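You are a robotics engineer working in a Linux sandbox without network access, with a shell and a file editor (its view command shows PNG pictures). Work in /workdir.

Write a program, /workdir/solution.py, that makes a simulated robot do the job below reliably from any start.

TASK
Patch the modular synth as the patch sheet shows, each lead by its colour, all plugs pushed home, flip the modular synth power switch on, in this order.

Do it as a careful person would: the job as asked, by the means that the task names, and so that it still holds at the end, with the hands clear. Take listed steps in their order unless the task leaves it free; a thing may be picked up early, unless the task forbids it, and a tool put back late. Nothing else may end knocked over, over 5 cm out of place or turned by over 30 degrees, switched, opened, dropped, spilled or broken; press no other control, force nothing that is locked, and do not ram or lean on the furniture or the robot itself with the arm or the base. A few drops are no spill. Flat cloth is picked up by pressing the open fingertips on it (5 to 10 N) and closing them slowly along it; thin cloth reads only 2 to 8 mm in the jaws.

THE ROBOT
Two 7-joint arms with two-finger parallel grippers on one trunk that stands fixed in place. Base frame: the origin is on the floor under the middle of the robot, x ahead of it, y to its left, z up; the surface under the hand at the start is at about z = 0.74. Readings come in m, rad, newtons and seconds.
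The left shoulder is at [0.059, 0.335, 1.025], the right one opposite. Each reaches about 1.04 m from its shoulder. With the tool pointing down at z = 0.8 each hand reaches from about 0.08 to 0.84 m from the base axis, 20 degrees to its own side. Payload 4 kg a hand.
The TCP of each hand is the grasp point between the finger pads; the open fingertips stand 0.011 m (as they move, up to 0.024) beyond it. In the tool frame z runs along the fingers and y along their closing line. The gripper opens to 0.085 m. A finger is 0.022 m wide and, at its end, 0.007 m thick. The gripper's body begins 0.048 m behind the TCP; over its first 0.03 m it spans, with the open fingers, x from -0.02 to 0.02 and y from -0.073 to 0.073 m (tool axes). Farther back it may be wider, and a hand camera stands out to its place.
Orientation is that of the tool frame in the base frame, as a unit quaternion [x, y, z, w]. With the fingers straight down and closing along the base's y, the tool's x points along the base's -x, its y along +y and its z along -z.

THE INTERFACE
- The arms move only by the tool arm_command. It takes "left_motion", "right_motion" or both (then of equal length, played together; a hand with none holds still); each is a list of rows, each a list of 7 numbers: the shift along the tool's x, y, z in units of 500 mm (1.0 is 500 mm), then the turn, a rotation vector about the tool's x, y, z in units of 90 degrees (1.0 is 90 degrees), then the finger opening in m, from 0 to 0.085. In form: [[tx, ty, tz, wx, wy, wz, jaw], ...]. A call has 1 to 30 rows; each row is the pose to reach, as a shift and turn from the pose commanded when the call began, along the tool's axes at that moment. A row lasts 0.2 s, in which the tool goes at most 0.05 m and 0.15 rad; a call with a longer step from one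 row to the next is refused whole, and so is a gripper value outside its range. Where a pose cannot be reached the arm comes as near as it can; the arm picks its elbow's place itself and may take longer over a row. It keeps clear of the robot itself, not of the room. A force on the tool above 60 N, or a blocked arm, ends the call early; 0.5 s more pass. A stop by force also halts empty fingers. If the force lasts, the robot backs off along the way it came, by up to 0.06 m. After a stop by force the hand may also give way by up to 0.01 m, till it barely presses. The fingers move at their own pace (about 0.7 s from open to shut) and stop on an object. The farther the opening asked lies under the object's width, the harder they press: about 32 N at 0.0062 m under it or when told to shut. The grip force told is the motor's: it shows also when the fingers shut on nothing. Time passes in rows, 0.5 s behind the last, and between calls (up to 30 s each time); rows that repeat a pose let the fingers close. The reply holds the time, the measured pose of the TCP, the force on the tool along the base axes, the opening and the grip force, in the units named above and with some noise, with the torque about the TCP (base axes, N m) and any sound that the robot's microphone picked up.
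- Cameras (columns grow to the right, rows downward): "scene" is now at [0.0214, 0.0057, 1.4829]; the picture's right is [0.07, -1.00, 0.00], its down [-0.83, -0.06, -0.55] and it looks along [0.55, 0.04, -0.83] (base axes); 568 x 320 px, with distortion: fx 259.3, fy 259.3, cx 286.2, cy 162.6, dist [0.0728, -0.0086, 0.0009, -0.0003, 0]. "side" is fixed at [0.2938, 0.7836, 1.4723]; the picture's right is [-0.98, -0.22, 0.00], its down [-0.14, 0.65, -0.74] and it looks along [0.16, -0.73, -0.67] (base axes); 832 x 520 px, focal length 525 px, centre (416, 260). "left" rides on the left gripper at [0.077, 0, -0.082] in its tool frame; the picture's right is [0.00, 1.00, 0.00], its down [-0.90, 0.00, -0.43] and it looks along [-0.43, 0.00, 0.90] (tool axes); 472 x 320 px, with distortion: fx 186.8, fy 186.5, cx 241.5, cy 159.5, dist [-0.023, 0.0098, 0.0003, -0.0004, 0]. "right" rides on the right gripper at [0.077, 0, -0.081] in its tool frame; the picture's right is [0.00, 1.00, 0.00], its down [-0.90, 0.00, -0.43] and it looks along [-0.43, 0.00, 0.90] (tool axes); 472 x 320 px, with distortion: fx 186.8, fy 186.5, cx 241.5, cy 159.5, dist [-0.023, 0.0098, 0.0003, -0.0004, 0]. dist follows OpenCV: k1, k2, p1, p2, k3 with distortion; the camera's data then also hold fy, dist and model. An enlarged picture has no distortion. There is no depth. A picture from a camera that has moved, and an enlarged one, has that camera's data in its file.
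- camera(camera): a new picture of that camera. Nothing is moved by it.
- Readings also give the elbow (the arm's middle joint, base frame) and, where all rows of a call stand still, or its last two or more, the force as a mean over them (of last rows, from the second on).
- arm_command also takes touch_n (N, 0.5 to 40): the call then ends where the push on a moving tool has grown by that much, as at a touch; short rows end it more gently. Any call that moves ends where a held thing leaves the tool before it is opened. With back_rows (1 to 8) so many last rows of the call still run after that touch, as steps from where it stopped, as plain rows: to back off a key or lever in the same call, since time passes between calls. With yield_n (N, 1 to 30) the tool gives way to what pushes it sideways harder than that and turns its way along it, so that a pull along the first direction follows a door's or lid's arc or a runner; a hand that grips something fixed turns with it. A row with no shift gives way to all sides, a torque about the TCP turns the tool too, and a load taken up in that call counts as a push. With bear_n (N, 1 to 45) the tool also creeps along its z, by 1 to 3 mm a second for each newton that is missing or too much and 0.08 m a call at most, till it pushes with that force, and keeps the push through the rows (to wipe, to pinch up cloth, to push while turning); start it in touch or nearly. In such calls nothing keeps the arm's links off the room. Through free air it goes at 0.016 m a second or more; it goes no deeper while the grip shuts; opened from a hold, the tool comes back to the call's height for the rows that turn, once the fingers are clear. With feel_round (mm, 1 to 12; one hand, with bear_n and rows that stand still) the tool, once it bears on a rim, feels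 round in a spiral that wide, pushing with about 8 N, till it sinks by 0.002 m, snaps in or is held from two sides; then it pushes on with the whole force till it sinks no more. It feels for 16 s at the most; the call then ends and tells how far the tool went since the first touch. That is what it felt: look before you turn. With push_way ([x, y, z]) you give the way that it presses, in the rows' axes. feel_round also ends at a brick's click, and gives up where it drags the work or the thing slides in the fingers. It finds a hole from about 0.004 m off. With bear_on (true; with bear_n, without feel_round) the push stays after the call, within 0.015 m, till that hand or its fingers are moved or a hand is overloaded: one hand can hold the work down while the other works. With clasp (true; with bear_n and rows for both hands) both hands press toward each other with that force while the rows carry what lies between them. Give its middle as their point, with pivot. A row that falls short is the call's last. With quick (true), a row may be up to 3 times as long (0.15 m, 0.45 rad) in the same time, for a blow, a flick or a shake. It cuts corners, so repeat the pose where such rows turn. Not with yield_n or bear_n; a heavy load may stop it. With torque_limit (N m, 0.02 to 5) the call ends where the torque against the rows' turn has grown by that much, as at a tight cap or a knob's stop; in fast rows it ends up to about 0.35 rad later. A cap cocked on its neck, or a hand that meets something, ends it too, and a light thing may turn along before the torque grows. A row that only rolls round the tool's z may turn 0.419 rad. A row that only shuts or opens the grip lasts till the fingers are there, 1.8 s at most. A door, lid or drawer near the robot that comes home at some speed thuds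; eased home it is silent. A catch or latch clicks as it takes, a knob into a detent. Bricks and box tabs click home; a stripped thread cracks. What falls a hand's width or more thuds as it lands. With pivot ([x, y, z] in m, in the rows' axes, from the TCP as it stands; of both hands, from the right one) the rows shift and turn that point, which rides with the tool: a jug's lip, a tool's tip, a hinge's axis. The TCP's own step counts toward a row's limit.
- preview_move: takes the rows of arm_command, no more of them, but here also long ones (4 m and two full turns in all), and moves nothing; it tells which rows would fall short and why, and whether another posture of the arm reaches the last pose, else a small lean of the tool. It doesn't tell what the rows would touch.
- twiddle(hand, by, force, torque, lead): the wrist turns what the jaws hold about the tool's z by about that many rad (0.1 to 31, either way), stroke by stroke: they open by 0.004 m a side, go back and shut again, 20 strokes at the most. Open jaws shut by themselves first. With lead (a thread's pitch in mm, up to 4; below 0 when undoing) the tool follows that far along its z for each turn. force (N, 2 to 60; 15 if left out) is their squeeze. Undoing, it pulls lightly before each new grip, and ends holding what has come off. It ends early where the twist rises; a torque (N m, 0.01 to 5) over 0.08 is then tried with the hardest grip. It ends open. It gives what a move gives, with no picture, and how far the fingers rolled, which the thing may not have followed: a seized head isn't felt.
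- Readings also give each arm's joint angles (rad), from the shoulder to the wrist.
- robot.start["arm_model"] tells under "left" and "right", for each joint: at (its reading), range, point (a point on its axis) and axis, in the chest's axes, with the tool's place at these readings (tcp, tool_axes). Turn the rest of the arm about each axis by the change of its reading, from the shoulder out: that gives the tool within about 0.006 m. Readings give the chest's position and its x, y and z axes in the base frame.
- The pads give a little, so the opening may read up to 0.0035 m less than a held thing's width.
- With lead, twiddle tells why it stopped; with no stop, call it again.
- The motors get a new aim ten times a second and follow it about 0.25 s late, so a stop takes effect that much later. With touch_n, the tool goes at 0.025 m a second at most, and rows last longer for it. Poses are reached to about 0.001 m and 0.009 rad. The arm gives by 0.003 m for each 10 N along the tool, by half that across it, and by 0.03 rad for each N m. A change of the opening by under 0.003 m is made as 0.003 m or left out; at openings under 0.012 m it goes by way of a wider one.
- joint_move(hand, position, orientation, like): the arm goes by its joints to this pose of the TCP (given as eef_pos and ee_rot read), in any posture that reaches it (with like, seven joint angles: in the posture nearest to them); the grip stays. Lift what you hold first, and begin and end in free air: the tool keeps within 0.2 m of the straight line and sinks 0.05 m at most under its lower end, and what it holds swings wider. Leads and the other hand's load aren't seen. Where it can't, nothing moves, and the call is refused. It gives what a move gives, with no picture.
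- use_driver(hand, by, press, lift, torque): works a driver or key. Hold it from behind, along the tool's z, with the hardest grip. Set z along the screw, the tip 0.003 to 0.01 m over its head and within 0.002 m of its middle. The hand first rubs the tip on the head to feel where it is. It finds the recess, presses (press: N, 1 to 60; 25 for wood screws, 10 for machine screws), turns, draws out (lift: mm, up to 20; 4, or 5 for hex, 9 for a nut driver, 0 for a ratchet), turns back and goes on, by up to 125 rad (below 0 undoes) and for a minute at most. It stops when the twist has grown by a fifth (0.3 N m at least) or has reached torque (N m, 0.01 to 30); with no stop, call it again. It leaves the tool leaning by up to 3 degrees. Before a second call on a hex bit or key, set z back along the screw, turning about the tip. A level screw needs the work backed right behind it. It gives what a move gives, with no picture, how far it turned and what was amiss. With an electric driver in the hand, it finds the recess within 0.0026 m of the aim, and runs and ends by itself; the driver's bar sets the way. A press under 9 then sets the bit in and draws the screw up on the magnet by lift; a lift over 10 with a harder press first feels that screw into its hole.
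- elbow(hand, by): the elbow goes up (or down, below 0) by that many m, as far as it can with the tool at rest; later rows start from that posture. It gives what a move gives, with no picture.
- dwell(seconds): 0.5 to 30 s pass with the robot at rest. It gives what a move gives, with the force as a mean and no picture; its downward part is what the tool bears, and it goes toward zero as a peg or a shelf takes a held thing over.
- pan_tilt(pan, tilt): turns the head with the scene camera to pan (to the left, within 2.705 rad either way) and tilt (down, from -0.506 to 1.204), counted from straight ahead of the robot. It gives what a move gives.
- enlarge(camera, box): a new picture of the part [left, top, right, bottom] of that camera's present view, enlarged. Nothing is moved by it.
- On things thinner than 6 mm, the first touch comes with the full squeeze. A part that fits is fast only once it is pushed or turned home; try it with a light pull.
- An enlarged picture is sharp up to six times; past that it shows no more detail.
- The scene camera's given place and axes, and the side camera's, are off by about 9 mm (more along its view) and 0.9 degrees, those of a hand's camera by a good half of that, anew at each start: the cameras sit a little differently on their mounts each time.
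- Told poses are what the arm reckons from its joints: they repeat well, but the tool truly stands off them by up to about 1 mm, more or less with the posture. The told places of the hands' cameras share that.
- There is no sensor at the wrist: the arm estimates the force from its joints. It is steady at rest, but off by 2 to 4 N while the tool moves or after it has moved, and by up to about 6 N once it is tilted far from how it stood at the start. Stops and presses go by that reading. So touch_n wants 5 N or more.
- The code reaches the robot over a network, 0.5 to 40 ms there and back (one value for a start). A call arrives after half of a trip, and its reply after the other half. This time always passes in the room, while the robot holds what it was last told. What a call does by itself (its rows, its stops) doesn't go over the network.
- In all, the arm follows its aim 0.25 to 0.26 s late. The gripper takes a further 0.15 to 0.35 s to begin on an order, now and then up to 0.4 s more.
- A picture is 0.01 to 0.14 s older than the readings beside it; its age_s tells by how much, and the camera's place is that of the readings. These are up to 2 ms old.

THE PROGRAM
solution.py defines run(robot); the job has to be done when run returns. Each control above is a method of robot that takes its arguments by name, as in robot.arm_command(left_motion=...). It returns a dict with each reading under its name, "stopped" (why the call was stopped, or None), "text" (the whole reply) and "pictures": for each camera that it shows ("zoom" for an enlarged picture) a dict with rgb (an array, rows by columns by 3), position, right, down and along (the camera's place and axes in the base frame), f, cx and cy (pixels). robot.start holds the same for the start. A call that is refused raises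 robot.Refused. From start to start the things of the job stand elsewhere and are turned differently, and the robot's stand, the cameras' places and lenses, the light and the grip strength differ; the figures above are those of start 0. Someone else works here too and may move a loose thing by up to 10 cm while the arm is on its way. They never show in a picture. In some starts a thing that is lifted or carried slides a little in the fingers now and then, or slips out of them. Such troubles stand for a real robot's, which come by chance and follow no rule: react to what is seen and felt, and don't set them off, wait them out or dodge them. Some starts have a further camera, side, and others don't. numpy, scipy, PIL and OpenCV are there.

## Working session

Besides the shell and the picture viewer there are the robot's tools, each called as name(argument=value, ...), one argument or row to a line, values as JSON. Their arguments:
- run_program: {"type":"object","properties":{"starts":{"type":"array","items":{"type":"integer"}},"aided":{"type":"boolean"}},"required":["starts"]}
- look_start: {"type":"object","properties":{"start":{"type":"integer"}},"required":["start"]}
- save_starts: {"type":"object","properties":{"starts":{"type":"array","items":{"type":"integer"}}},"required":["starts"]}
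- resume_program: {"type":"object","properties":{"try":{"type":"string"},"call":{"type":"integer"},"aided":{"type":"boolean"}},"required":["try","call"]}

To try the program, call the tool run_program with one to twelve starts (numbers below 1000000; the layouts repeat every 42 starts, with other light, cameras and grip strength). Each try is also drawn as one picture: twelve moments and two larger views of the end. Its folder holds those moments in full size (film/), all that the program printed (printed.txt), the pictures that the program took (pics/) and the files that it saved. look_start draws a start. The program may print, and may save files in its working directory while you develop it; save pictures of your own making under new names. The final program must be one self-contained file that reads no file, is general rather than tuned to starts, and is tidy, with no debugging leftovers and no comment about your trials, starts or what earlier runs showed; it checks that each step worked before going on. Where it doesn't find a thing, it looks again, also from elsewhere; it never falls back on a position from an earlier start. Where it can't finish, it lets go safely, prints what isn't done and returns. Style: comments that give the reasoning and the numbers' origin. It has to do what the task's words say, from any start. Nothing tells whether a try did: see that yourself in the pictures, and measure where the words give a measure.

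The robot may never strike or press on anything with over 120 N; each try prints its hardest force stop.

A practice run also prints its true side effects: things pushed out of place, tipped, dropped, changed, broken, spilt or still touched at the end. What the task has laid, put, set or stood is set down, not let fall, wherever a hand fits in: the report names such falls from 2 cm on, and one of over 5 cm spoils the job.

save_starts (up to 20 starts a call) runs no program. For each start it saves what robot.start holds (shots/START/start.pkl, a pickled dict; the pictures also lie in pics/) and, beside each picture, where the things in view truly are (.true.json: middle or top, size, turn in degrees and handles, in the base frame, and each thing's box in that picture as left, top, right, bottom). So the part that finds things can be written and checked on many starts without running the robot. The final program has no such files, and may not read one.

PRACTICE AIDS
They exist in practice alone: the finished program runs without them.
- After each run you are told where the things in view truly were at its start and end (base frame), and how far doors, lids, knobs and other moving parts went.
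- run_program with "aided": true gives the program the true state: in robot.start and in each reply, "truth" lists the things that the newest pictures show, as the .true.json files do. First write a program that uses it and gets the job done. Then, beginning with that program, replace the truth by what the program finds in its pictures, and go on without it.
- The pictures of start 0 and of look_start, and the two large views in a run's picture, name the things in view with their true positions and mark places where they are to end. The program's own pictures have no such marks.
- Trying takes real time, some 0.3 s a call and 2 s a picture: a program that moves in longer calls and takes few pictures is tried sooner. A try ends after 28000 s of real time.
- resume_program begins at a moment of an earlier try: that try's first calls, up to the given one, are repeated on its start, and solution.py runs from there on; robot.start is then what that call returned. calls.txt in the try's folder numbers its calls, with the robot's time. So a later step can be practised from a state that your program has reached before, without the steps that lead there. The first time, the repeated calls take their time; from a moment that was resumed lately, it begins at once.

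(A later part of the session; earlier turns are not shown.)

```bash
cd /workdir; cat src/00_head.py src/05_dev.py src/10_math.py src/20_kin.py src/30_room.py src/40_hand.py
```

```text
"""Patch the modular synth as its patch sheet shows, then switch it on."""

import copy
import itertools
from collections import Counter, namedtuple

import cv2
import numpy as np
from scipy import ndimage
from scipy.optimize import least_squares, linear_sum_assignment
from scipy.spatial.distance import cdist
from scipy.spatial.transform import Rotation

TABLE_Z = 0.74          # as given; replaced by the panel's measured height less PANEL_HEIGHT
JOINT_MARGIN = 0.08     # rad kept from every joint's end
TRIES = 6               # troubles borne with one lead before it is given up

# The synth's make, in m, in panel axes: u to the right, v away from the player, w up,
# from the middle of the third module's face plate.
PITCH = 0.058                       # from module to module
ROWS = (0.012, -0.023, -0.058)      # v of the three jacks of a module
PLATE = (0.02875, 0.0835)           # half sides of a face plate; plates 0, 2 and 4 are white
PANEL_HEIGHT = 0.062                # over the table
CASE = [((-0.166, -0.089, -0.07), (0.268, 0.089, 0.0)),     # the box and its two wooden cheeks
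        ((-0.166, -0.092, -0.07), (-0.151, 0.092, 0.005)), ((0.253, -0.092, -0.07), (0.268, 0.092, 0.005))]
KNOB_V, KNOB_HEIGHT, KNOB_RADIUS = 0.054, 0.022, 0.011
ROCKER, LAMP = (0.222, -0.031), (0.222, 0.02)

# The patch sheet: A3, leaning back on its stand. Its drawing has the panel's 6 x 3 jacks on a regular grid,
# given here in shares of its width (from the left) and height (from below).
SHEET = (0.417, 0.297)
SHEET_LEAN = np.radians(30)
SHEET_COLUMNS = 0.107 + 0.1562 * np.arange(6)
SHEET_ROWS = 0.702 - 0.14 * np.arange(3)

# A plug, measured from its foot, where the pin leaves the eight-sided body.
PIN, BODY, RELIEF = 0.014, 0.03, 0.008
PIN_RADIUS, PLUG_RADIUS = 0.00175, 0.0056
CABLE = 0.29

# Tints (see View.tints) of the colours that leads come in, and of what lies behind them.
COLOURS = {"red": (0.74, 0.36), "orange": (0.44, 0.83), "yellow": (0.12, 0.8), "green": (-0.47, 0.08),
           "blue": (-0.29, -0.66), "purple": (0.31, -0.46), "pink": (0.49, 0.0)}
BACKDROPS = {"wood": (0.21, 0.42), "dim room": (0.03, -0.36)}


class Trouble(Exception):
    """A step did not work out; the caller may try another way."""


import pickle, base64, zlib
LOG = [0, 0, 0]
N_LEADS = 7
STATE = None
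PINS = []
def log(*things):
  with open("log.txt", "a") as f:
    with np.printoptions(precision=4, suppress=True, linewidth=200):
        print(f"[{LOG[0]:.0f}s c{LOG[2]} f{LOG[1]}]", *[round(float(t), 4) if isinstance(t, (float, np.floating)) else t for t in things], file=f)
def shot(views, plug):
    LOG[1] += 1
    ims = []
    for v in views:
        im = v.rgb[..., ::-1].copy()
        for p in v.project(np.vstack([plug_rims(v, plug)[0], plug.at(PIN)])):
            cv2.circle(im, tuple(np.clip(np.round(p * 16), -9e4, 9e4).astype(int).tolist()), 14, (255, 255, 255), -1, cv2.LINE_AA, 4)
        ims.append(im)
    cv2.imwrite(f"fit{LOG[1]:03d}.jpg", np.hstack(ims))
class Counted:
    def __init__(s, robot):
        s.r, s.Refused, s.start = robot, robot.Refused, dict(robot.start)
        if STATE:
            s.state = pickle.loads(zlib.decompress(base64.b64decode(STATE)))
            LOG[2] = s.state["call"]
            s.start = dict(s.state["reading"], arm_model=robot.start["arm_model"], pictures={
                k: dict(v, rgb=np.zeros((v["size"][1], v["size"][0], 3), np.uint8)) for k, v in s.state["lenses"].items()})
    def __getattr__(s, name):
        def f(**k):
            out = getattr(s.r, name)(**k)
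            LOG[2] += 1
            return out
        return f
def checkpoint(job, name):
    L = {}
    for k in job.eyes.lenses:
        v = job.eyes.lens(k)
        L[k] = dict(position=v.told.p, right=v.told.R[:, 0], down=v.told.R[:, 1], along=v.told.R[:, 2], f=v.f[0], fy=v.f[1],
                    cx=v.middle[0] + .5, cy=v.middle[1] + .5, dist=v.dist, size=v.size)
    st = dict(call=LOG[2], lenses=L, reading={k: v for k, v in job.reading.items() if k not in ("pictures", "truth")},
              mounts=job.eyes.mounts, whites=job.eyes.whites, panel=(job.room.panel.origin, job.room.panel.yaw), sheet=job.room.sheet,
              plugged=job.room.plugged, patch=job.patch, home=job.home,
              hands={n: (tuple(h.aim), h.jaw, h.held and tuple(h.held)) for n, h in job.hands.items()})
    pickle.dump(st, open(f"state{LOG[2]:04d}_{name}.pkl", "wb"))
def restore(job):
    if not STATE:
        return False
    st = job.robot.state
    job.eyes.mounts, job.eyes.whites, job.patch = st["mounts"], st["whites"], st["patch"]
    job.room.panel, job.room.sheet, job.room.plugged = Panel(*st["panel"]), st["sheet"], st["plugged"]
    job.home = st.get("home", set(st["plugged"]))
    for n, (aim, jaw, held) in st["hands"].items():
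        h = job.hands[n]
        h.aim, h.jaw, h.held = Pose(*aim), jaw, held and Plug(*held)
    return True


# ---------------------------------------------------------------- geometry

UP = np.array([0.0, 0.0, 1.0])
Pose = namedtuple("Pose", "p R")


def norm(v):
    return np.linalg.norm(v, axis=-1)


def unit(v):
    v = np.asarray(v, float)
    return v / np.maximum(norm(v), 1e-12)[..., None]


def wrapped(angle):
    return (angle + np.pi) % (2 * np.pi) - np.pi


def rotation(vector):
    return Rotation.from_rotvec(np.array(vector, float)).as_matrix()


def turn_of(matrix):
    return Rotation.from_matrix(matrix).as_rotvec()


def orthonormal(matrix):
    return Rotation.from_matrix(matrix).as_matrix()


def level(heading):
    return np.array([np.cos(heading), np.sin(heading), 0.0])


def frame(z, x):
    """Axes with the given z and an x as near to the given one as can be."""
    z = unit(z)
    x = unit(x - z * (z @ x))
    return np.stack([x, np.cross(z, x), z], 1)


def attitude(heading, tilt):
    """Tool axes with the camera behind the fingers as seen along the heading, and the fingers
    swung from straight down towards the heading by tilt (above 0 the camera is the low side)."""
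    ahead = level(heading)
    return frame(np.sin(tilt) * ahead - np.cos(tilt) * UP, -np.cos(tilt) * ahead - np.sin(tilt) * UP)


def shifted(pose, by):
    return Pose(pose.p + by, pose.R)


def between(a, b, share):
    return Pose(a.p + share * (b.p - a.p), a.R @ rotation(share * turn_of(a.R.T @ b.R)))


# ---------------------------------------------------------------- kinematics

def turns(axis, angles):
    """Rotation matrices about one unit axis, for an array of angles."""
    k = np.cross(np.eye(3), axis)
    a = np.asarray(angles)[..., None, None]
    return np.eye(3) + np.sin(a) * k + (1 - np.cos(a)) * (k @ k)


def zyz(m):
    """Both sets of z-y-z Euler angles of the matrices m."""
    a = np.arctan2(m[:, 1, 2], m[:, 0, 2])
    b = np.arccos(np.clip(m[:, 2, 2], -1, 1))
    c = np.arctan2(m[:, 2, 1], -m[:, 2, 0])
    return np.stack([a, b, c], 1), np.stack([a + np.pi, -b, c + np.pi], 1)


class Chain:
    """One arm's kinematics, from robot.start["arm_model"]."""

    def __init__(self, model, chest, chest_axes):
        self.at = np.array(model["at"])
        self.low, self.high = np.array(model["range"]).T
        self.points = chest + np.array(model["point"]) @ chest_axes
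        self.axes = unit(np.array(model["axis"]) @ chest_axes)
        self.tcp = chest + np.array(model["tcp"]) @ chest_axes
        self.tool = orthonormal((np.array(model["tool_axes"]) @ chest_axes).T)
        # At all-zero readings the arm points straight up; that gives its lengths and each joint's sense.
        tcp, self.tool0, points, axes = (a[0] for a in self.forward(np.zeros((1, 7))))
        self.sense = np.sign(axes[np.arange(7), [2, 1, 2, 1, 2, 1, 2]])
        self.shoulder = np.array([*points[0, :2], points[1, 2]])
        self.upper, self.fore, self.hand = np.diff([*points[[1, 3, 5], 2], tcp[2]])

    def forward(self, q):
        """TCP, tool axes, joint points and joint axes for each row of q."""
        rot = np.tile(np.eye(3), (len(q), 1, 1))
        shift = np.zeros((len(q), 3))
        points, axes = [], []
        for point, axis, angle in zip(self.points, self.axes, (q - self.at).T):
            points.append(rot @ point + shift)
            axes.append(rot @ axis)
            rot = rot @ turns(axis, angle)
            shift = points[-1] - rot @ point
        return rot @ self.tcp + shift, rot @ self.tool, np.stack(points, 1), np.stack(axes, 1)

    def margin(self, q):
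        return np.minimum(q - self.low, self.high - q).min(-1)

    def postures(self, pose):
        """Joint angles that reach the pose, for elbows swung every 9 degrees and both wrist flips."""
        reach = pose.p - self.hand * pose.R[:, 2] - self.shoulder
        d = norm(reach)
        bend = (d * d - self.upper ** 2 - self.fore ** 2) / (2 * self.upper * self.fore)
        if abs(bend) > 0.99:
            return np.zeros((0, 7))
        bend = np.arccos(bend)
        n = reach / d
        top = unit(UP - n * n[2])
        swing = np.radians(np.arange(-90, 91, 9))[:, None]
        along = (d * d + self.upper ** 2 - self.fore ** 2) / (2 * d)
        elbow = along * n + np.sqrt(self.upper ** 2 - along ** 2) * (np.cos(swing) * top + np.sin(swing) * np.cross(n, top))
        z = unit(elbow)
        y = unit(np.cross(z, reach - elbow))
        upper = np.stack([np.cross(y, z), y, z], -1)
        wrist = (upper @ turns(np.eye(3)[1], bend)).transpose(0, 2, 1) @ pose.R @ self.tool0.T
        q = np.vstack([np.c_[s, np.full(len(s), bend), w] for s in zyz(upper) for w in zyz(wrist)])
        q = wrapped(q * self.sense)
        q = q[self.margin(q) > -0.05]
        # The links are set off sideways by some 12 mm, which the closed form leaves out: polish by Newton steps.
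        for _ in range(4):
            if not len(q):
                return q
            p, rot, points, axes = self.forward(q)
            miss = np.c_[pose.p - p, 0.5 * np.cross(rot, pose.R, axis=-2).sum(-1)]
            jac = np.concatenate([np.cross(axes, p[:, None] - points), axes], -1)
            q = q + (jac @ np.linalg.solve(jac.transpose(0, 2, 1) @ jac + 1e-5 * np.eye(6), miss[..., None]))[..., 0]
        return q[(norm(miss) < 0.002) & (self.margin(q) > JOINT_MARGIN)]


# ---------------------------------------------------------------- obstacles and routes

class Panel:
    """Where the synth's front panel lies."""

    def __init__(self, origin, yaw):
        self.origin, self.yaw = np.array(origin), yaw
        self.axes = np.array([level(yaw - np.pi / 2), level(yaw), UP])

    def place(self, uvw):
        return self.origin + np.asarray(uvw) @ self.axes

    def local(self, points):
        return (points - self.origin) @ self.axes.T

    def jack(self, jack):
        column, row = jack
        return self.place([(column - 2) * PITCH, ROWS[row], 0.001])


def box_distance(points, low, high):
    out = np.maximum(np.asarray(low) - points, points - np.asarray(high))
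    return norm(np.maximum(out, 0)) + np.minimum(out.max(-1), 0)


def post_distance(points, foot, height, radius):
    rel = points - foot
    rel[..., 2] -= np.clip(rel[..., 2], 0, height - radius)
    return norm(rel) - radius


def fingertip(gap):
    """How far the fingertips stand beyond the TCP: they swing on 57.5 mm links, from 11 mm (open) to 24 mm."""
    return np.sqrt(0.0575 ** 2 - (gap / 2 - 0.0057) ** 2) - 0.033


FINGER_BALLS = 10


def hand_balls(gap):
    """The hand's outline as balls (x, y, z, radius) in tool axes; the first FINGER_BALLS are the fingers."""
    h, tip = gap / 2, fingertip(gap)
    paired = [(x, h + 0.007, tip - back, 0.007) for x in (-0.004, 0.004) for back in (0.007, 0.019)]
    paired += [(0, h + 0.006, tip - 0.033, 0.012), (0, h + 0.022, tip - 0.049, 0.013),
               (0, 0.038 + 0.58 * h, -0.045 - 0.4 * h, 0.012), (0, 0.053 + 0.15 * h, -0.066 - 0.5 * h, 0.013),
               (0, 0.012 + h / 2, -0.045, 0.02), (0, 0.025, -0.08, 0.024), (0.06, 0.026, -0.152, 0.025)]
    single = [(0, 0, -z, 0.041) for z in (0.125, 0.165, 0.21, 0.26)]
    single += [(-0.043, 0, -0.097, 0.022), (0.083, 0, -0.099, 0.021), (0.055, 0, -0.113, 0.012), (0.06, 0, -0.152, 0.025)]
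    return np.array([(x, side * y, z, r) for x, y, z, r in paired for side in (1, -1)] + single)


def hand_outline(p, rot, gap):
    balls = hand_balls(gap)
    return p[:, None] + balls[:, :3] @ rot.transpose(0, 2, 1), balls[:, 3]


def arm_outline(chain, q, gap):
    """Middles and radii of balls round hand, forearm and upper arm, for each row of q."""
    p, rot, joints, _ = chain.forward(q)
    middles, radii = hand_outline(p, rot, gap)
    share = np.linspace(0, 1, 7)[:-1, None]
    links = [joints[:, a, None] * (1 - share) + joints[:, b, None] * share for a, b in ((5, 3), (3, 1))]
    return np.concatenate([middles, *links], 1), np.r_[radii, np.full(12, 0.058)]


class Room:
    """What the arms must keep off."""

    def __init__(self):
        self.panel = None
        self.sheet = None       # (middle of the lower edge, axes: along it, up its face, out of its face)
        self.plugged = {}       # jack -> colour
        self.dangling = None    # the tip of a plug that hangs from a hand

    @property
    def table(self):
        return TABLE_Z if self.panel is None else self.panel.origin[2] - PANEL_HEIGHT

    def clearance(self, middles, radii, loops=False, skip=None):
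        """Least room round each set of balls. Fingers may come down to the table. With loops, the air
        that leads arch or hang through counts too; skip is a jack whose plug is meant to be touched."""
        room = middles[..., 2] - self.table
        room[:, :FINGER_BALLS] += 0.02
        room = np.minimum(room, post_distance(middles, (0, 0, TABLE_Z), 0.85, 0.07))    # the head's mast
        for side in (-1, 1):                                                            # the arms' pedestals
            room[:, :-9] = np.minimum(room[:, :-9], post_distance(middles[:, :-9], (0.06, 0.33 * side, TABLE_Z), 0.35, 0.065))
        if self.panel is not None:
            local = self.panel.local(middles)
            room = np.min([room, *(box_distance(local, *box) for box in CASE)], 0)
            posts = [((c - 2) * PITCH, KNOB_V, KNOB_HEIGHT + 0.004, KNOB_RADIUS) for c in range(6)]
            posts += [((c - 2) * PITCH, ROWS[r], 0.042, 0.006) for c, r in self.plugged if (c, r) != skip]
            posts += [(ROCKER[0], ROCKER[1] + v, 0.017, 0.011) for v in (-0.009, 0.009)]
            for u, v, height, radius in posts:
                room = np.minimum(room, post_distance(local, (u, v, 0), height, radius))
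            if loops and self.plugged:
                room = np.minimum(room, box_distance(local, (-0.15, -0.08, 0), (0.21, 0.12, 0.16)))
        if loops and self.dangling is not None:
            room = np.minimum(room, post_distance(middles, self.dangling, 0.3, 0.012))
        if self.sheet is not None:
            local = (middles - self.sheet[0]) @ self.sheet[1].T
            room = np.minimum(room, box_distance(local, (-SHEET[0] / 2, 0, -0.2), (SHEET[0] / 2, SHEET[1], 0)) - 0.012)
        return (room - radii).min(-1)


def apart(middles, radii, other_middles, other_radii):
    """Least distance from each set of balls to one other set."""
    gaps = cdist(middles.reshape(-1, 3), other_middles) - other_radii
    return (gaps.min(1).reshape(len(middles), len(radii)) - radii).min(-1)


def strain(chain, q):
    """What speaks against a posture: joints near their ends, a low elbow, a straight wrist or shoulder."""
    elbow = chain.forward(q)[2][:, 3, 2]
    return (6 * np.maximum(0, 0.3 - chain.margin(q)) + 5 * np.maximum(0, 1.22 - elbow)
            + 3 * np.maximum(0, 0.45 - q[:, 3]) + 2 * np.maximum(0, 0.25 - abs(q[:, 5])) + 2 * np.maximum(0, 0.2 - abs(q[:, 1])))


def steps_through(poses):
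    """The poses with others put in, 6 cm or 0.3 rad apart at most, and where the given ones stand in that list."""
    steps, marks = [poses[0]], [0]
    for a, b in zip(poses, poses[1:]):
        n = int(max(norm(b.p - a.p) / 0.06, norm(turn_of(a.R.T @ b.R)) / 0.3)) + 1
        steps += [between(a, b, k / n) for k in range(1, n + 1)]
        marks.append(len(steps) - 1)
    return steps, marks


def thread(chain, steps, free, first, first_cost=None):
    """Cheapest run of postures through the steps that begins with one of first (dynamic programming).
    free(q, k) tells which postures are clear at step k. Gives (cost, postures), or None."""
    cost = np.zeros(len(first)) if first_cost is None else first_cost
    layers, links = [first], []
    for k, pose in enumerate(steps[1:], 1):
        before, q = layers[-1], chain.postures(pose)
        if not len(q) or not len(before):
            return None
        q = q[free(q, k)]
        travel = norm(q[None] - before[:, None])
        i, j = np.nonzero(travel < 1.8)
        if not len(i):
            return None
        # Two postures follow one another only if the tool stays on its way half way between them.
        half = between(steps[k - 1], pose, 0.5)
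        p, rot = chain.forward((before[i] + q[j]) / 2)[:2]
        keep = (norm(p - half.p) < 0.012) & ((rot * half.R).sum((1, 2)) > 2.99)
        total = np.full(travel.shape, np.inf)
        total[i[keep], j[keep]] = (cost[:, None] + 0.3 * travel + 0.3 * travel ** 2)[i[keep], j[keep]]
        alive = np.isfinite(total.min(0))
        if not alive.any():
            return None
        layers.append(q[alive])
        links.append(total.argmin(0)[alive])
        cost = total.min(0)[alive] + strain(chain, q[alive]) * (1.0 if k == len(steps) - 1 else 0.15)
    if not len(cost):
        return None
    index = [int(cost.argmin())]
    for link in links[::-1]:
        index.append(link[index[-1]])
    return cost.min(), np.array([layer[i] for layer, i in zip(layers, index[::-1])])


# ---------------------------------------------------------------- one hand

class Hand:
    """Moves one arm. Long moves go by joints, in postures planned here; short ones go straight."""

    def __init__(self, job, name):
        self.job, self.name, self.side = job, name, 1 if name == "left" else -1
        start = job.reading
        self.chain = Chain(start["arm_model"][name], np.array(start["chest position"]), np.array(start["chest axes"]))
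        self.aim = self.pose
        self.jaw = min(self.gap, 0.085)
        self.other = None
        self.held = None        # the plug between the fingers, in tool axes

    def read(self, what):
        return self.job.reading[f"{self.name}_{what}"]

    @property
    def pose(self):
        return Pose(np.array(self.read("eef_pos")), Rotation.from_quat(self.read("ee_rot")).as_matrix())

    @property
    def q(self):
        return np.array(self.read("joint angles"))

    @property
    def gap(self):
        return self.read("finger_gap")

    @property
    def force(self):
        return np.array(self.read("ft_force"))

    def outline(self):
        middles, radii = arm_outline(self.chain, self.q[None], self.gap)
        return middles[0], radii

    def room_round(self, q, loops=False, alone=False, skip=None):
        """Least room round the arm in each posture; the other arm counts as 12 mm stouter than it is."""
        middles, radii = arm_outline(self.chain, q, max(self.gap, JAW_NARROW))
        room = self.job.room.clearance(middles, radii, loops, skip)
        return room if alone else np.minimum(room, apart(middles, radii, *self.other.outline()) - 0.012)

    # -- straight moves

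    def rows(self, pose, step, jaw):
        shift, turn = self.aim.R.T @ (pose.p - self.aim.p), turn_of(self.aim.R.T @ pose.R)
        n = min(26, int(max(norm(shift) / step, norm(turn) / 0.12)) + 1)
        return [[*(shift * k / n / 0.5).tolist(), *(turn * k / n / (np.pi / 2)).tolist(), float(jaw)] for k in range(1, n + 1)]

    def slide(self, pose, step=0.03, jaw=None, rest=0, **options):
        """Straight to the pose, then so many rows at rest. Tells whether it got there unstopped."""
        self.jaw = self.jaw if jaw is None else jaw
        rows = self.rows(pose, step, self.jaw)
        reply = self.job.call("arm_command", **{f"{self.name}_motion": rows + rows[-1:] * rest}, **options)
        short = bool(reply["stopped"]) or "out of reach" in reply["text"]
        self.aim = self.pose if short or "bear_n" in options else pose
        if self.jaw == 0:
            self.check_hold()
        return not short

    def nudge(self, by, **options):
        return self.slide(shifted(self.aim, by), **options)

    def correct(self, goal):
        """From the measured pose to the goal: what the arm stands off its aim stays the same over a short way."""
        self.slide(Pose(goal.p + self.aim.p - self.pose.p, goal.R @ self.pose.R.T @ self.aim.R), step=0.01)

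    def grip(self, jaw):
        self.slide(self.aim, jaw=jaw, rest=2)

    def drive(self, way, travel, force, sound):
        """Push or pull along way till the sound is heard, within that travel and force; then take the load off.
        Under load the arm gives by some 0.7 mm and 1.2 mrad a newton, enough to cock a pin in its jack,
        so each step of 3 mm also sets the measured pose back on its line. Tells whether the sound came."""
        start, unloaded, before = self.pose, self.force, self.job.heard[sound]
        for _ in range(25):
            off = start.p - self.pose.p
            self.slide(Pose(self.aim.p + off + (0.003 - off @ way) * way, start.R @ self.pose.R.T @ self.aim.R), 0.0015, rest=2)
            log("push", (self.pose.p - start.p) @ way * 1e3, self.force, self.job.heard[sound] - before)
            if self.job.heard[sound] > before or (self.pose.p - start.p) @ way > travel or (unloaded - self.force) @ way > force:
                break
        self.slide(self.pose)
        return self.job.heard[sound] > before

    # -- moves by joints

    def swing(self, q):
        """To the posture q, all joints together; in pieces, since the robot refuses wide swings."""
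        begin = self.q
        pieces = int(abs(q - begin).max() / 1.3) + 1
        for k in range(1, pieces + 1):
            self.joint_step(begin + (q - begin) * k / pieces)

    def joint_step(self, q, halvings=2):
        p, rot = (a[0] for a in self.chain.forward(q[None])[:2])
        try:
            reply = self.job.call("joint_move", hand=self.name, position=p.tolist(),
                                  orientation=Rotation.from_matrix(rot).as_quat().tolist(), like=q.tolist())
        except Trouble:
            if not halvings:
                raise
            self.joint_step((self.q + q) / 2, halvings - 1)
            return self.joint_step(q, halvings - 1)
        self.aim = self.pose if reply["stopped"] else Pose(p, rot)
        if reply["stopped"] and norm(self.pose.p - p) > 0.01:
            raise Trouble(f"the {self.name} arm was stopped ({reply['stopped']})")

    def way_to(self, goal):
        """Postures that lead the empty hand to the posture goal, over the things on the table; None if there are none."""
        begin, table = self.q, self.job.room.table

        def spare(q):
            """Room to spare: to solid things, to the leads' loops, and to the bench, which holds things that
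            are not modelled, so that the arm had better stay high and near the work."""
            middles = arm_outline(self.chain, q, self.gap)[0]
            bench = np.minimum(middles[..., 2] - table - 0.17, np.minimum(0.9 - abs(middles[..., 1]), middles[..., 0] + 0.25))
            return np.c_[self.room_round(q) - 0.02, self.room_round(q, loops=True) - 0.01, bench.min(1)]

        ends = np.array([begin, goal])
        places, short = self.chain.forward(ends)[0], np.minimum(spare(ends), 0) - 0.004

        def clear(a, b):
            # Where an end of the way is short of room, so may be the postures near it.
            q = np.linspace(a, b, int(abs(b - a).max() / 0.06) + 2)
            away = norm(self.chain.forward(q)[0][:, None] - places)[..., None]
            return (spare(q) > np.minimum((short + [0.08, 0.2, 0.2] * away).min(1), 0)).all()

        if clear(begin, goal):
            return [goal]
        # Else grow ways from both ends through ever wider scattered postures, till one posture joins both.
        trees = [[begin]], [[goal]]
        for spread in np.linspace(0.1, 1.0, 500):
            via = begin + self.job.random.random() * (goal - begin) + self.job.random.normal(0, spread, 7)
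            if self.chain.margin(via) < JOINT_MARGIN or not clear(via, via):
                continue
            links = []
            for tree in trees:
                nearest = [tree[0]] + sorted(tree[1:], key=lambda way: norm(way[-1] - via))[:2]
                links.append(next((way for way in nearest if clear(way[-1], via)), None))
                tree += [links[-1] + [via]] if links[-1] else []
            if all(links):
                return links[0][1:] + [via] + links[1][::-1]
        return None

    def plan(self, poses, from_here=False, alone_from=99, skip=None):
        """Postures for a run of poses, begun in the present posture or else in any: (cost, postures) or None.
        From the pose numbered alone_from on, the other arm is taken to have made way."""
        steps, marks = steps_through([self.pose] * from_here + poses)
        shared = marks[alone_from] if alone_from < len(marks) else len(steps)

        def free(q, k):
            return self.room_round(q, alone=k >= shared, skip=skip) > 0.002

        if from_here:
            return thread(self.chain, steps, free, self.q[None])
        first = self.chain.postures(steps[0])
        if not len(first):
            return None
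        first = first[free(first, 0)]
        return thread(self.chain, steps, free, first, 0.25 * abs(first - self.q).max(-1) + strain(self.chain, first))

    def best_plan(self, options, enough=3, **how):
        """Of options (cost, poses, ...), cheapest first, the best of the first few that can be done,
        as (cost, postures, option); None if none can."""
        plans = []
        for option in self.job.ranked(options)[:60]:
            planned = self.plan(option[1], **how)
            if planned:
                plans.append((option[0] + planned[0], planned[1], option))
            if len(plans) == enough:
                break
        return min(plans, key=lambda plan: plan[0], default=None)

    def fly(self, posture):
        """Empty-handed to the posture."""
        way = self.way_to(posture)
        if not way:
            raise Trouble(f"the {self.name} hand has no clear way")
        for q in way:
            self.swing(q)

    def fly_to(self, poses):
        """Empty-handed to the first of these poses that can be reached."""
        planned = self.best_plan([(k, [pose]) for k, pose in enumerate(poses)], enough=1)
        if not planned:
            raise Trouble(f"the {self.name} hand cannot get there")
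        self.fly(planned[1][0])

    def trace(self, postures):
        """Along planned postures (the first is the present one), leaving out those that lie on the way anyhow."""
        p, rot = self.chain.forward(postures)[:2]

        def direct(i, j):
            way_p, way_rot = self.chain.forward(np.linspace(postures[i], postures[j], j - i + 1))[:2]
            return (abs(postures[j] - postures[i]).max() < 1.0 and norm(way_p - p[i:j + 1]).max() < 0.012
                    and (way_rot * rot[i:j + 1]).sum((1, 2)).min() > 2.98)

        i = 0
        while i < len(postures) - 1:
            i = max([i + 1] + [j for j in range(i + 2, len(postures)) if direct(i, j)])
            self.joint_step(postures[i])
            self.check_hold()
            self.other.check_hold()

    def check_hold(self):
        if self.held is not None and self.gap < EMPTY:
            self.held = None
            raise Trouble(f"the plug slipped from the {self.name} hand")
```

```bash
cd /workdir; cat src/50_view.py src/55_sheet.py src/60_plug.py
```

```text
# ---------------------------------------------------------------- pictures

class View:
    """A picture with its camera. mount is the error of that camera's told pose (shift and turn, own axes),
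    white the colour that it gives to the white face plates."""

    def __init__(self, picture, camera, mount, white=(200, 200, 200)):
        self.rgb, self.camera, self.white = np.ascontiguousarray(picture["rgb"]), camera, np.array(white, np.float32)
        self.masks, self.hidden = {}, np.zeros(self.rgb.shape[:2], np.uint8)
        self.told = Pose(np.array(picture["position"], float),
                         orthonormal(np.array([picture["right"], picture["down"], picture["along"]]).T))
        self.f = np.array([picture["f"], picture.get("fy", picture["f"])])
        self.middle = np.array([picture["cx"], picture["cy"]]) - 0.5     # array indices count pixel middles
        self.dist = np.array(picture.get("dist", np.zeros(5)), float)
        self.size = np.array(self.rgb.shape[1::-1])
        self.remount(mount)

    def remount(self, mount):
        self.p, self.R = self.told.p + self.told.R @ mount[:3], self.told.R @ rotation(mount[3:])

    def depth(self, points):
        return (points - self.p) @ self.R[:, 2]

    def project(self, points):
        local = (np.asarray(points) - self.p) @ self.R
        x, y = np.moveaxis(np.clip(local[..., :2] / np.maximum(local[..., 2:], 1e-6), -2, 2), -1, 0)
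        k1, k2, p1, p2, k3 = self.dist
        r = x * x + y * y
        g = 1 + r * (k1 + r * (k2 + r * k3))
        return self.middle + self.f * np.stack([x * g + 2 * p1 * x * y + p2 * (r + 2 * x * x),
                                                y * g + p1 * (r + 2 * y * y) + 2 * p2 * x * y], -1)

    def ray(self, pixels):
        pixels = np.asarray(pixels, float)
        flat = ((pixels - self.middle) / self.f).reshape(-1, 1, 2)
        flat = cv2.undistortPoints(flat, np.eye(3), self.dist).reshape(pixels.shape)
        return unit(np.concatenate([flat, np.ones_like(flat[..., :1])], -1) @ self.R.T)

    def on_level(self, pixels, z):
        rays = self.ray(pixels)
        return self.p + rays * (z - self.p[2]) / rays[..., 2:]

    def shows(self, points, border=0):
        pixels = self.project(points)
        return ((pixels >= border) & (pixels <= self.size - 1 - border)).all(-1) & (self.depth(points) > 0.02)

    def sample(self, points, image=None):
        """The image's values at a 2-d array of points in the room; 0 outside the picture."""
        return lookup(self.rgb if image is None else image, self.project(points))

    def tints(self, rgb):
        """Red against green and yellow against blue, as logarithms: free of brightness and colour cast."""
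        r, g, b = np.moveaxis(np.log((rgb + np.float32(5)) / (self.white + 5)), -1, 0)
        return np.stack([(r - g) / 2 ** 0.5, (r + g - 2 * b) / 6 ** 0.5], -1)

    def hide(self, corners):
        """Mark what lies behind the solid with these corners as unknown."""
        cv2.fillConvexPoly(self.hidden, cv2.convexHull(np.round(self.project(corners)).astype(np.int32)), 1)

    def mask(self, colour, unknown=0.5):
        """From 0 to 1 for each pixel: is it nearer to this colour than to any other, to the backdrops and to grey?"""
        if not self.masks:
            tints = self.tints(cv2.GaussianBlur(self.rgb.astype(np.float32), (0, 0), 0.7))
            off = np.array([tint_distance(tints, tint) for tint in (*COLOURS.values(), *BACKDROPS.values())] + [norm(tints)])
            nearest, next_nearest = np.partition(off, 1, axis=0)[:2]
            for name, own in zip(COLOURS, off):
                lead = np.where(own > nearest, nearest, next_nearest) - own
                self.masks[name] = (np.clip(0.5 + lead / 0.25, 0, 1) * np.clip(3 - own / 0.15, 0, 1)).astype(np.float32)
        return np.where(self.hidden, np.float32(unknown), self.masks[colour])

    def filled_mask(self, colour, near):
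        """The mask with gloss filled in, for plugs near a point: a facet (4.6 mm) that mirrors a lamp loses its colour."""
        size = min(int(0.0055 * self.f[0] / norm(near - self.p)), 60) | 1
        return cv2.morphologyEx(self.mask(colour), cv2.MORPH_CLOSE, cv2.getStructuringElement(cv2.MORPH_ELLIPSE, (size, size)))


def tint_distance(tints, tint):
    """Distance from a colour, which gloss may wash out and shade may deepen by a quarter."""
    tint = np.array(tint, np.float32)
    return norm(tints - np.clip(tints @ tint / (tint @ tint), 0.85, 1.25)[..., None] * tint)


def lookup(image, pixels, outside=0):
    pixels = pixels.astype(np.float32)
    return np.concatenate([cv2.remap(image, part[..., 0], part[..., 1], cv2.INTER_LINEAR, borderValue=outside)
                           for part in np.array_split(pixels, len(pixels) // 30000 + 1)])     # OpenCV's limit on rows


def falling_edges(image, pixels, normals, reach):
    """Along each normal, within reach pixels, the place where the image falls most steeply, and that slope."""
    offsets = np.arange(-reach - 1, reach + 1.01, 0.25)
    tangents = normals[:, ::-1] * [1, -1]
    lines = pixels[:, None] + offsets[:, None] * normals[:, None]
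    profile = np.mean([lookup(image, lines + k * tangents[:, None], np.nan) for k in (-1, 0, 1)], 0)
    slope = -4 * ndimage.gaussian_filter1d(profile, 3, axis=1, order=1, mode="nearest")
    row, best = np.arange(len(slope)), np.nan_to_num(slope[:, 3:-3]).argmax(1) + 3
    a, b, c = slope[row, best - 1], slope[row, best], slope[row, best + 1]
    found = offsets[best] + 0.125 * np.clip((a - c) / np.minimum(a - 2 * b + c, -1e-9), -1, 1)
    return pixels + np.nan_to_num(found)[:, None] * normals, np.where((b >= a) & (b >= c), b, 0)


def softened(misses, slack):
    """Misses for a least-squares fit in which those far beyond slack (false edges) hardly count."""
    return np.sign(misses) * slack * np.sqrt(np.log1p((misses / slack) ** 2))


def image_normals(view, points, tangents, outwards):
    pixels = view.project(points)
    along = unit(view.project(points + 0.001 * tangents) - pixels)
    normals = along[:, ::-1] * [1, -1]
    return pixels, normals * np.sign(((view.project(points + 0.001 * outwards) - pixels) * normals).sum(1))[:, None]


# ---------------------------------------------------------------- the panel

def find_panel(view, near=None):
    """Rough place of the panel, from its stripes of three white and three dark plates; None if not in view.
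    With near, only places within 50 mm and 8 degrees of that panel count."""
    step = 0.004
    grid = np.arange(-190, 190) * step
    bright = np.log(view.rgb.min(2) + np.float32(12))
    best, found = 0.55, None        # the white plates are over twice as bright as the dark ones
    for yaw in near.yaw + np.radians(np.arange(-8, 9, 2)) if near else np.radians(np.arange(-45, 46, 2.5)):
        trial = Panel((0.55, 0, TABLE_Z + PANEL_HEIGHT), yaw)
        points = trial.place(np.stack(np.broadcast_arrays(grid, grid[90:-90, None], 0), -1))
        patch = cv2.blur(view.sample(points, bright), (11, 12))
        at = {(c, j): np.roll(patch, (-j, -round((c - 2) * PITCH / step)), (0, 1)) for c in range(6) for j in (-28, -14, 0, 14, 28)}
        score = sum(np.min([at[c, j] for c in (0, 2, 4)], 0) - np.max([at[c, j] for c in (1, 3, 5)], 0) for j in (-14, 0, 14)) / 3
        score += 0.05 * sum(at[c, j] - at[c, 2 * j] for c in (0, 2, 4) for j in (-14, 14))
        for u in (-2 * PITCH, 3 * PITCH):
            score[~view.shows(points + u * trial.axes[0], 4)] = 0
        if near:
            score[norm(points - near.origin) > 0.05] = 0
        if score.max() > best:
            best, found = score.max(), Panel(points[np.unravel_index(score.argmax(), score.shape)], yaw)
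    return found


def plate_rims():
    """Points on the rims of the white plates and the way out of the plate there, in panel axes."""
    rims = [((c * PITCH + s * PLATE[0], t * PLATE[1], 0), (s, 0, 0))
            for c in (-2, 0, 2) for s in (-1, 1) for t in np.linspace(-0.88, 0.88, 23)]
    rims += [((c * PITCH + t * PLATE[0], s * PLATE[1], 0), (0, s, 0))
             for c in (-2, 0, 2) for s in (-1, 1) for t in np.linspace(-0.75, 0.75, 9)]
    return np.array(rims).transpose(1, 0, 2)


def seen_rims(view, panel, reach):
    """The plates' rims as the view shows them, sought within reach (m): their points, pixels and normals."""
    local, outwards = plate_rims()
    keep = view.shows(panel.place(local), 3)
    local, outwards = local[keep], outwards[keep] @ panel.axes
    if not len(local):
        return local, np.zeros((0, 2)), np.zeros((0, 2))
    points = panel.place(local)
    pixels, normals = image_normals(view, points, np.cross(outwards, UP), outwards)
    reach = max(2.0, reach * view.f[0] / np.median(view.depth(points)))
    pixels, slope = falling_edges(view.rgb.min(2).astype(np.float32), pixels, normals, reach)
    keep = slope > max(4, 0.3 * np.percentile(slope, 80))
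    return local[keep], pixels[keep], normals[keep]


def fit_panel(views, panel, mounts, reaches, panel_play=0.03, mount_play=0.012, lift_play=0.01):
    """Fit the panel to the rims in the views, and with it the errors of the cameras named in mounts; the plays
    (m) say how far each may be off. Gives the panel, the mounts and the share of rim points that agree."""
    names = list(mounts)
    first = x = np.concatenate([panel.origin, [panel.yaw], *(mounts[name] for name in names)])
    play = np.r_[panel_play, panel_play, min(lift_play, panel_play), 5 * panel_play, np.tile(mount_play * np.repeat([1, 1.7], 3), len(names))]

    def unpack(x):
        fitted = dict(zip(names, x[4:].reshape(-1, 6)))
        for view in views:
            if view.camera in fitted:
                view.remount(fitted[view.camera])
        return Panel(x[:3], x[3]), fitted

    def rim_misses(x):
        trial = unpack(x)[0]
        return np.concatenate([((view.project(trial.place(local)) - pixels) * normals).sum(1)
                               for view, (local, pixels, normals) in zip(views, seen)])

    for reach in reaches:
        seen = [seen_rims(view, unpack(x)[0], reach) for view in views]
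        x = least_squares(lambda x: np.r_[softened(rim_misses(x), max(0.6, reach * 200)), (x - first) / play],
                          x, x_scale=0.001, max_nfev=25).x
    panel, fitted = unpack(x)
    in_view = sum(view.shows(panel.place(plate_rims()[0]), 3).sum() for view in views)
    return panel, fitted, (abs(rim_misses(x)) < 1).sum() / max(in_view, 40)


# ---------------------------------------------------------------- the patch sheet

def sheet_axes(yaw, lean=SHEET_LEAN):
    """Along the sheet, up its face and out of its face."""
    along, up = level(yaw - np.pi / 2), np.cos(lean) * UP + np.sin(lean) * level(yaw)
    return np.array([along, up, np.cross(along, up)])


def on_sheet(across, up):
    """Sheet coordinates of shares of its width and height."""
    return np.stack(np.broadcast_arrays((np.asarray(across) - 0.5) * SHEET[0], np.asarray(up) * SHEET[1], 0.0), -1)


def sheet_rims(count):
    shares = np.linspace(0.06, 0.94, count)
    rims = [on_sheet(0, shares), on_sheet(1, shares), on_sheet(shares, 0), on_sheet(shares, 1)]
    return np.concatenate(rims), np.repeat([(-1, 0, 0), (1, 0, 0), (0, -1, 0), (0, 1, 0)], count, 0)


def find_sheet(view, room):
    """Rough place of the sheet: a pale oblong of its size that stands on the table and faces the robot."""
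    pale = np.log(cv2.dilate(view.rgb.min(2), np.ones((2, 2), np.uint8)) + np.float32(12))
    pale = cv2.GaussianBlur(pale, (0, 0), 1.0)
    local, outwards = sheet_rims(7)
    u, v = np.meshgrid(np.arange(-0.45, 0.55, 0.012), np.arange(0.1, 0.55, 0.012))
    feet = room.panel.place(np.c_[u.ravel(), v.ravel(), np.full(u.size, -PANEL_HEIGHT)])
    best, found = -np.inf, None
    for yaw in room.panel.yaw + np.radians(np.arange(-32, 33, 4)):
        axes = sheet_axes(yaw)
        inside, outside = (view.sample(feet[:, None] + (local + d * outwards) @ axes, pale) for d in (-0.01, 0.014))
        score = (np.clip(inside - outside, -0.3, 0.5) + 0.3 * inside).mean(1)
        if score.max() > best:
            best, found = score.max(), (feet[score.argmax()], axes)
    return found


def fit_sheet(view, sheet):
    """Fit the sheet's place, yaw and lean to its rims."""
    local, outwards = sheet_rims(20)
    pale = view.rgb.min(2).astype(np.float32)
    first = x = np.r_[sheet[0], np.arctan2(sheet[1][0, 0], -sheet[1][0, 1]), SHEET_LEAN]

    def misses(x):
        rims = ((view.project(x[:3] + local @ sheet_axes(*x[3:])) - pixels) * normals).sum(1)
        return np.r_[softened(rims[slope > 2], max(1.0, reach * 200)), (x - first) / [0.05, 0.05, 0.01, 0.2, 0.05]]

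    for reach in (0.02, 0.008, 0.003):
        axes = sheet_axes(*x[3:])
        points = x[:3] + local @ axes
        pixels, normals = image_normals(view, points, np.cross(outwards @ axes, axes[2]), outwards @ axes)
        pixels, slope = falling_edges(pale, pixels, normals, max(2.0, reach * view.f[0] / view.depth(x[:3])))
        x = least_squares(misses, x, x_scale=0.001, max_nfev=25).x
    return x[:3], sheet_axes(*x[3:])


def read_sheet(view, sheet):
    """{colour: its two jacks}, from the coloured discs (7 mm in radius) on the drawing's jacks.
    None unless each jack is plainly blank or coloured, and each colour turns up twice."""
    ring = np.array([0.0035 * level(a) for a in np.arange(8) * np.pi / 4] + [np.zeros(3)])
    jacks = [(c, r) for c in range(6) for r in range(3)]
    points = sheet[0] + np.array([on_sheet(SHEET_COLUMNS[c], SHEET_ROWS[r]) + ring for c, r in jacks]) @ sheet[1]
    if not view.shows(points).all():
        return None
    patch = {}
    for jack, tints in zip(jacks, view.tints(view.sample(points))):
        tint = np.median(tints, 0)
        if norm(tint) > 0.2:
            # Print is paler than the leads' plastic, so the hue alone decides.
            colour = max(COLOURS, key=lambda name: unit(COLOURS[name]) @ unit(tint))
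            if np.median(norm(tints - tint)) > 0.12 or unit(COLOURS[colour]) @ unit(tint) < 0.95:
                return None
            patch.setdefault(colour, []).append(jack)
    return patch if patch and all(len(pair) == 2 for pair in patch.values()) else None


# ---------------------------------------------------------------- plugs

class Plug(namedtuple("Plug", "foot axis")):
    """A plug's foot and the way its pin points."""

    def at(self, along):
        return self.foot + along * self.axis

    def to_room(self, pose):
        return Plug(pose.p + pose.R @ self.foot, pose.R @ self.axis)

    def to_tool(self, pose):
        return Plug((self.foot - pose.p) @ pose.R, self.axis @ pose.R)

    def surroundings(self, margin):
        return lattice(self.at(-BODY / 2), (margin,) * 3, margin)


# Spots round a plug as (along, aside, weight), in mm: its colour fills the body and runs on into the cable,
# but lies neither beside the body nor round the pin.
PLUG_SPOTS = np.array([(t, s, 1 / 12) for t in (-3, -11, -19, -27) for s in (-3.3, 0, 3.3)]
                      + [(t, s, -1 / 8) for t in (-3, -11, -19, -27) for s in (-9, 9)]
                      + [(t, s, -0.1) for t in (5, 11) for s in (-3.5, 0, 3.5)]
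                      + [(-34, 0, 0.1), (-40, 0, 0.1), (-41, -6.5, -0.1), (-41, 6.5, -0.1)])


def plug_scores(view, mask, middles, axes):
    """How well plugs with these middles (n) and axes (m) match the picture: (n, m), near 1 for a clear plug."""
    feet = middles[:, None] + axes * BODY / 2
    aside = unit(np.cross(axes, feet - view.p))
    # Over a plug's length the lens is as good as linear.
    pixels = view.project(feet)
    along, aside = ((view.project(feet + 0.01 * way) - pixels) / 10 for way in (-axes, aside))
    spots = pixels[:, :, None] - PLUG_SPOTS[:, :1] * along[:, :, None] + PLUG_SPOTS[:, 1:2] * aside[:, :, None]
    return (lookup(mask, spots.reshape(-1, len(PLUG_SPOTS), 2)) @ PLUG_SPOTS[:, 2]).reshape(feet.shape[:2])


def seek_plugs(views, colour, middles, axes, count=1, like=None):
    """The best few (score, plug) among these middles and axes; scores are means over the views that show the place.
    Where the pictures leave it open, the plug that is most like the given one wins."""
    shown = np.array([view.shows(middles) for view in views])
    masks = [view.filled_mask(colour, middles.mean(0)) for view in views]
    hits = np.array([view.sample(middles[:, None], mask)[:, 0] for view, mask in zip(views, masks)])
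    weight = 1 / np.maximum(shown.sum(0), 1)
    keep = np.argsort(-hits.sum(0) * weight, kind="stable")[:200000 // len(axes)]
    keep = keep[(hits.sum(0) * weight)[keep] > 0.3]
    if not len(keep):
        return []
    middles = middles[keep]
    scores = sum(plug_scores(view, mask, middles, axes) * seen[keep, None] for view, mask, seen in zip(views, masks, shown))
    scores *= weight[keep, None]
    if like:
        scores -= 6 * norm(middles - like.at(-BODY / 2))[:, None] + 0.2 * norm(axes - like.axis)
    best, found = scores.max(1), []
    while len(found) < count and best.max() > 0:
        i = best.argmax()
        axis = axes[scores[i].argmax()]
        found.append((best[i], Plug(middles[i] + axis * BODY / 2, axis)))
        best = np.where(norm(middles - middles[i]) < 0.025, 0, best)
    return found


def plug_rims(view, plug):
    """Points on the plug's outline as this camera sees it, and the way out of the outline there."""
    sight = unit(plug.foot - view.p)
    aside = unit(np.cross(plug.axis, sight))
    over = np.cross(plug.axis, aside) * (-1 if plug.axis @ sight < 0 else 1)
    sides = [(t, PLUG_RADIUS) for t in np.linspace(-0.003, 0.004 - BODY, 12)]
    sides += [(-BODY - share * RELIEF, 0.0038 - share * 0.0013) for share in (0.3, 0.55, 0.8)] + [(-BODY - RELIEF - 0.002, 0.002)]
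    rims = [(plug.at(t) + side * r * aside, side * aside) for t, r in sides for side in (-1, 1)]
    rims += [(plug.foot + side * s * aside + np.sqrt(0.005 ** 2 - s * s) * over, plug.axis)
             for s in (0.0024, 0.0029, 0.0034, 0.0039) for side in (-1, 1)]
    return np.array(rims).transpose(1, 0, 2)


def seen_pin(view, plug):
    """Where the view shows the pin, as the pixel of a point on its middle line and the normal there; None if it is
    not plain. Bare metal may be lighter or darker than its backdrop, so a pair of edges of either sense will do."""
    aside = unit(np.cross(plug.axis, plug.foot - view.p))
    along, offsets = np.linspace(0.002, PIN - 0.003, 19)[:, None], np.arange(-70, 71) * 0.0001
    strip = view.sample(plug.at(along[..., None]) + offsets[:, None] * aside, np.log(view.rgb + np.float32(15)))
    edges = norm(ndimage.gaussian_filter1d(strip, 2.5, axis=1, order=1))
    edges /= edges + 0.02
    trials = np.array(list(itertools.product(np.arange(-8, 9) * 0.0001, np.arange(-40, 41) * 0.0001)))  # at foot, at tip
    lines = trials[:, 0] + (trials[:, 1] - trials[:, 0]) * along / PIN
    sides = [np.take_along_axis(edges, np.round((lines + r) / 0.0001).astype(int) + 70, 1).mean(0) for r in (-PIN_RADIUS, PIN_RADIUS)]
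    score = np.sqrt(sides[0] * sides[1])
    middle = lines[-4]
    rival = score[abs(middle - middle[score.argmax()]) > 0.0012].max()
    if score.max() < 1.12 * rival:
        return None
    point = plug.at(along[-4]) + middle[score.argmax()] * aside
    return along[-4], *(a[0] for a in image_normals(view, point[None], plug.axis, aside))


def fit_plug(views, colour, plug, known=lambda plug: []):
    """Fit the plug to its outline in the views; known gives further misses, in units of their tolerance.
    Gives the plug, the number of outline points that agree in each view, and how unsure its tip is (m)."""
    first = plug
    across = frame(plug.axis, np.array([0.3, 0.5, 0.8]))[:, :2]
    # Blur and shade make a plug look up to 0.5 mm slimmer or stouter. So that this is not taken for distance,
    # each view has two unknowns for it: one for the foot's end and one for the cable's.
    rear = np.clip((plug.foot - plug_rims(views[0], plug)[0]) @ plug.axis / BODY, 0, 1)
    x = np.zeros(5 + 2 * len(views))
    play = np.where(np.arange(len(x)) < 5, 0.02, 0.0005)

    def unpack(x):
        return Plug(first.foot + x[:3], unit(first.axis + across @ x[3:5] / BODY))

    def rim_misses(x):
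        each = []
        for view, swell, (pixels, normals, scale, keep) in zip(views, x[5:].reshape(-1, 2), seen):
            points, outwards = plug_rims(view, unpack(x))
            points = points + np.interp(rear, (0, 1), swell)[:, None] * outwards
            # In units of what an edge is good for: 0.2 mm and half a pixel.
            each.append((((view.project(points) - pixels) * normals).sum(1) / (0.5 + 0.0002 * scale))[keep])
        return each

    def misses(x):
        # The pin's line rests on 38 edge points, so it is good for a third of what one of them is.
        off = [3 * (view.project(unpack(x).at(along)) - pixel) @ normal / (0.5 + 0.0002 * scale)
               for view, scale, along, pixel, normal in pins]
        return np.r_[softened(np.concatenate(rim_misses(x)), slack), softened(np.array(off), 5.0), known(unpack(x)), x / play]

    for reach, slack in ((0.004, 5.0), (0.0025, 2.5), (0.0015, 1.0)):
        seen, pins = [], []
        for view in views:
            points, outwards = plug_rims(view, unpack(x))
            scale = view.f[0] / view.depth(points).mean()
            pixels, normals = image_normals(view, points, np.cross(outwards, unit(points - view.p)), outwards)
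            pixels, slope = falling_edges(view.mask(colour, np.nan), pixels, normals, max(2.0, reach * scale))
            seen.append((pixels, normals, scale, slope > 0.05))
            pin = reach < 0.003 and seen_pin(view, unpack(x))
            if pin:
                pins.append((view, scale, *pin))
        fit = least_squares(misses, x, x_scale=0.001, max_nfev=12)
        x = fit.x
    PINS[:] = [p[0].camera for p in pins]  #DEV
    to_tip = np.c_[np.eye(3), across * PIN / BODY]
    # Errors along one edge go together, so the points count as about a quarter as many.
    unsure = 2 * np.sqrt(np.linalg.eigvalsh(to_tip @ np.linalg.inv(fit.jac.T @ fit.jac)[:5, :5] @ to_tip.T).max())
    return unpack(x), [int((abs(miss) < 2).sum()) for miss in rim_misses(x)], unsure


def flat_axes(step=10):
    return np.array([level(a) for a in np.radians(np.arange(0, 360, step))])


def lattice(middle, half, step):
    """Points of a regular grid round the middle."""
    spans = [np.arange(-round(h / step), round(h / step) + 1) * step for h in half]
    return middle + np.stack(np.meshgrid(*spans), -1).reshape(-1, 3)


def axes_round(axis, widest):
    """Directions about 12 degrees apart within that many degrees of the axis."""
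    k = np.arange(300) + 0.5
    z, turn = 1 - k / 150, k * np.pi * (3 - 5 ** 0.5)
    ball = np.c_[np.sqrt(1 - z * z) * np.cos(turn), np.sqrt(1 - z * z) * np.sin(turn), z]
    return ball[z > np.cos(np.radians(widest))] @ frame(axis, np.array([0.3, 0.5, 0.8])).T
```

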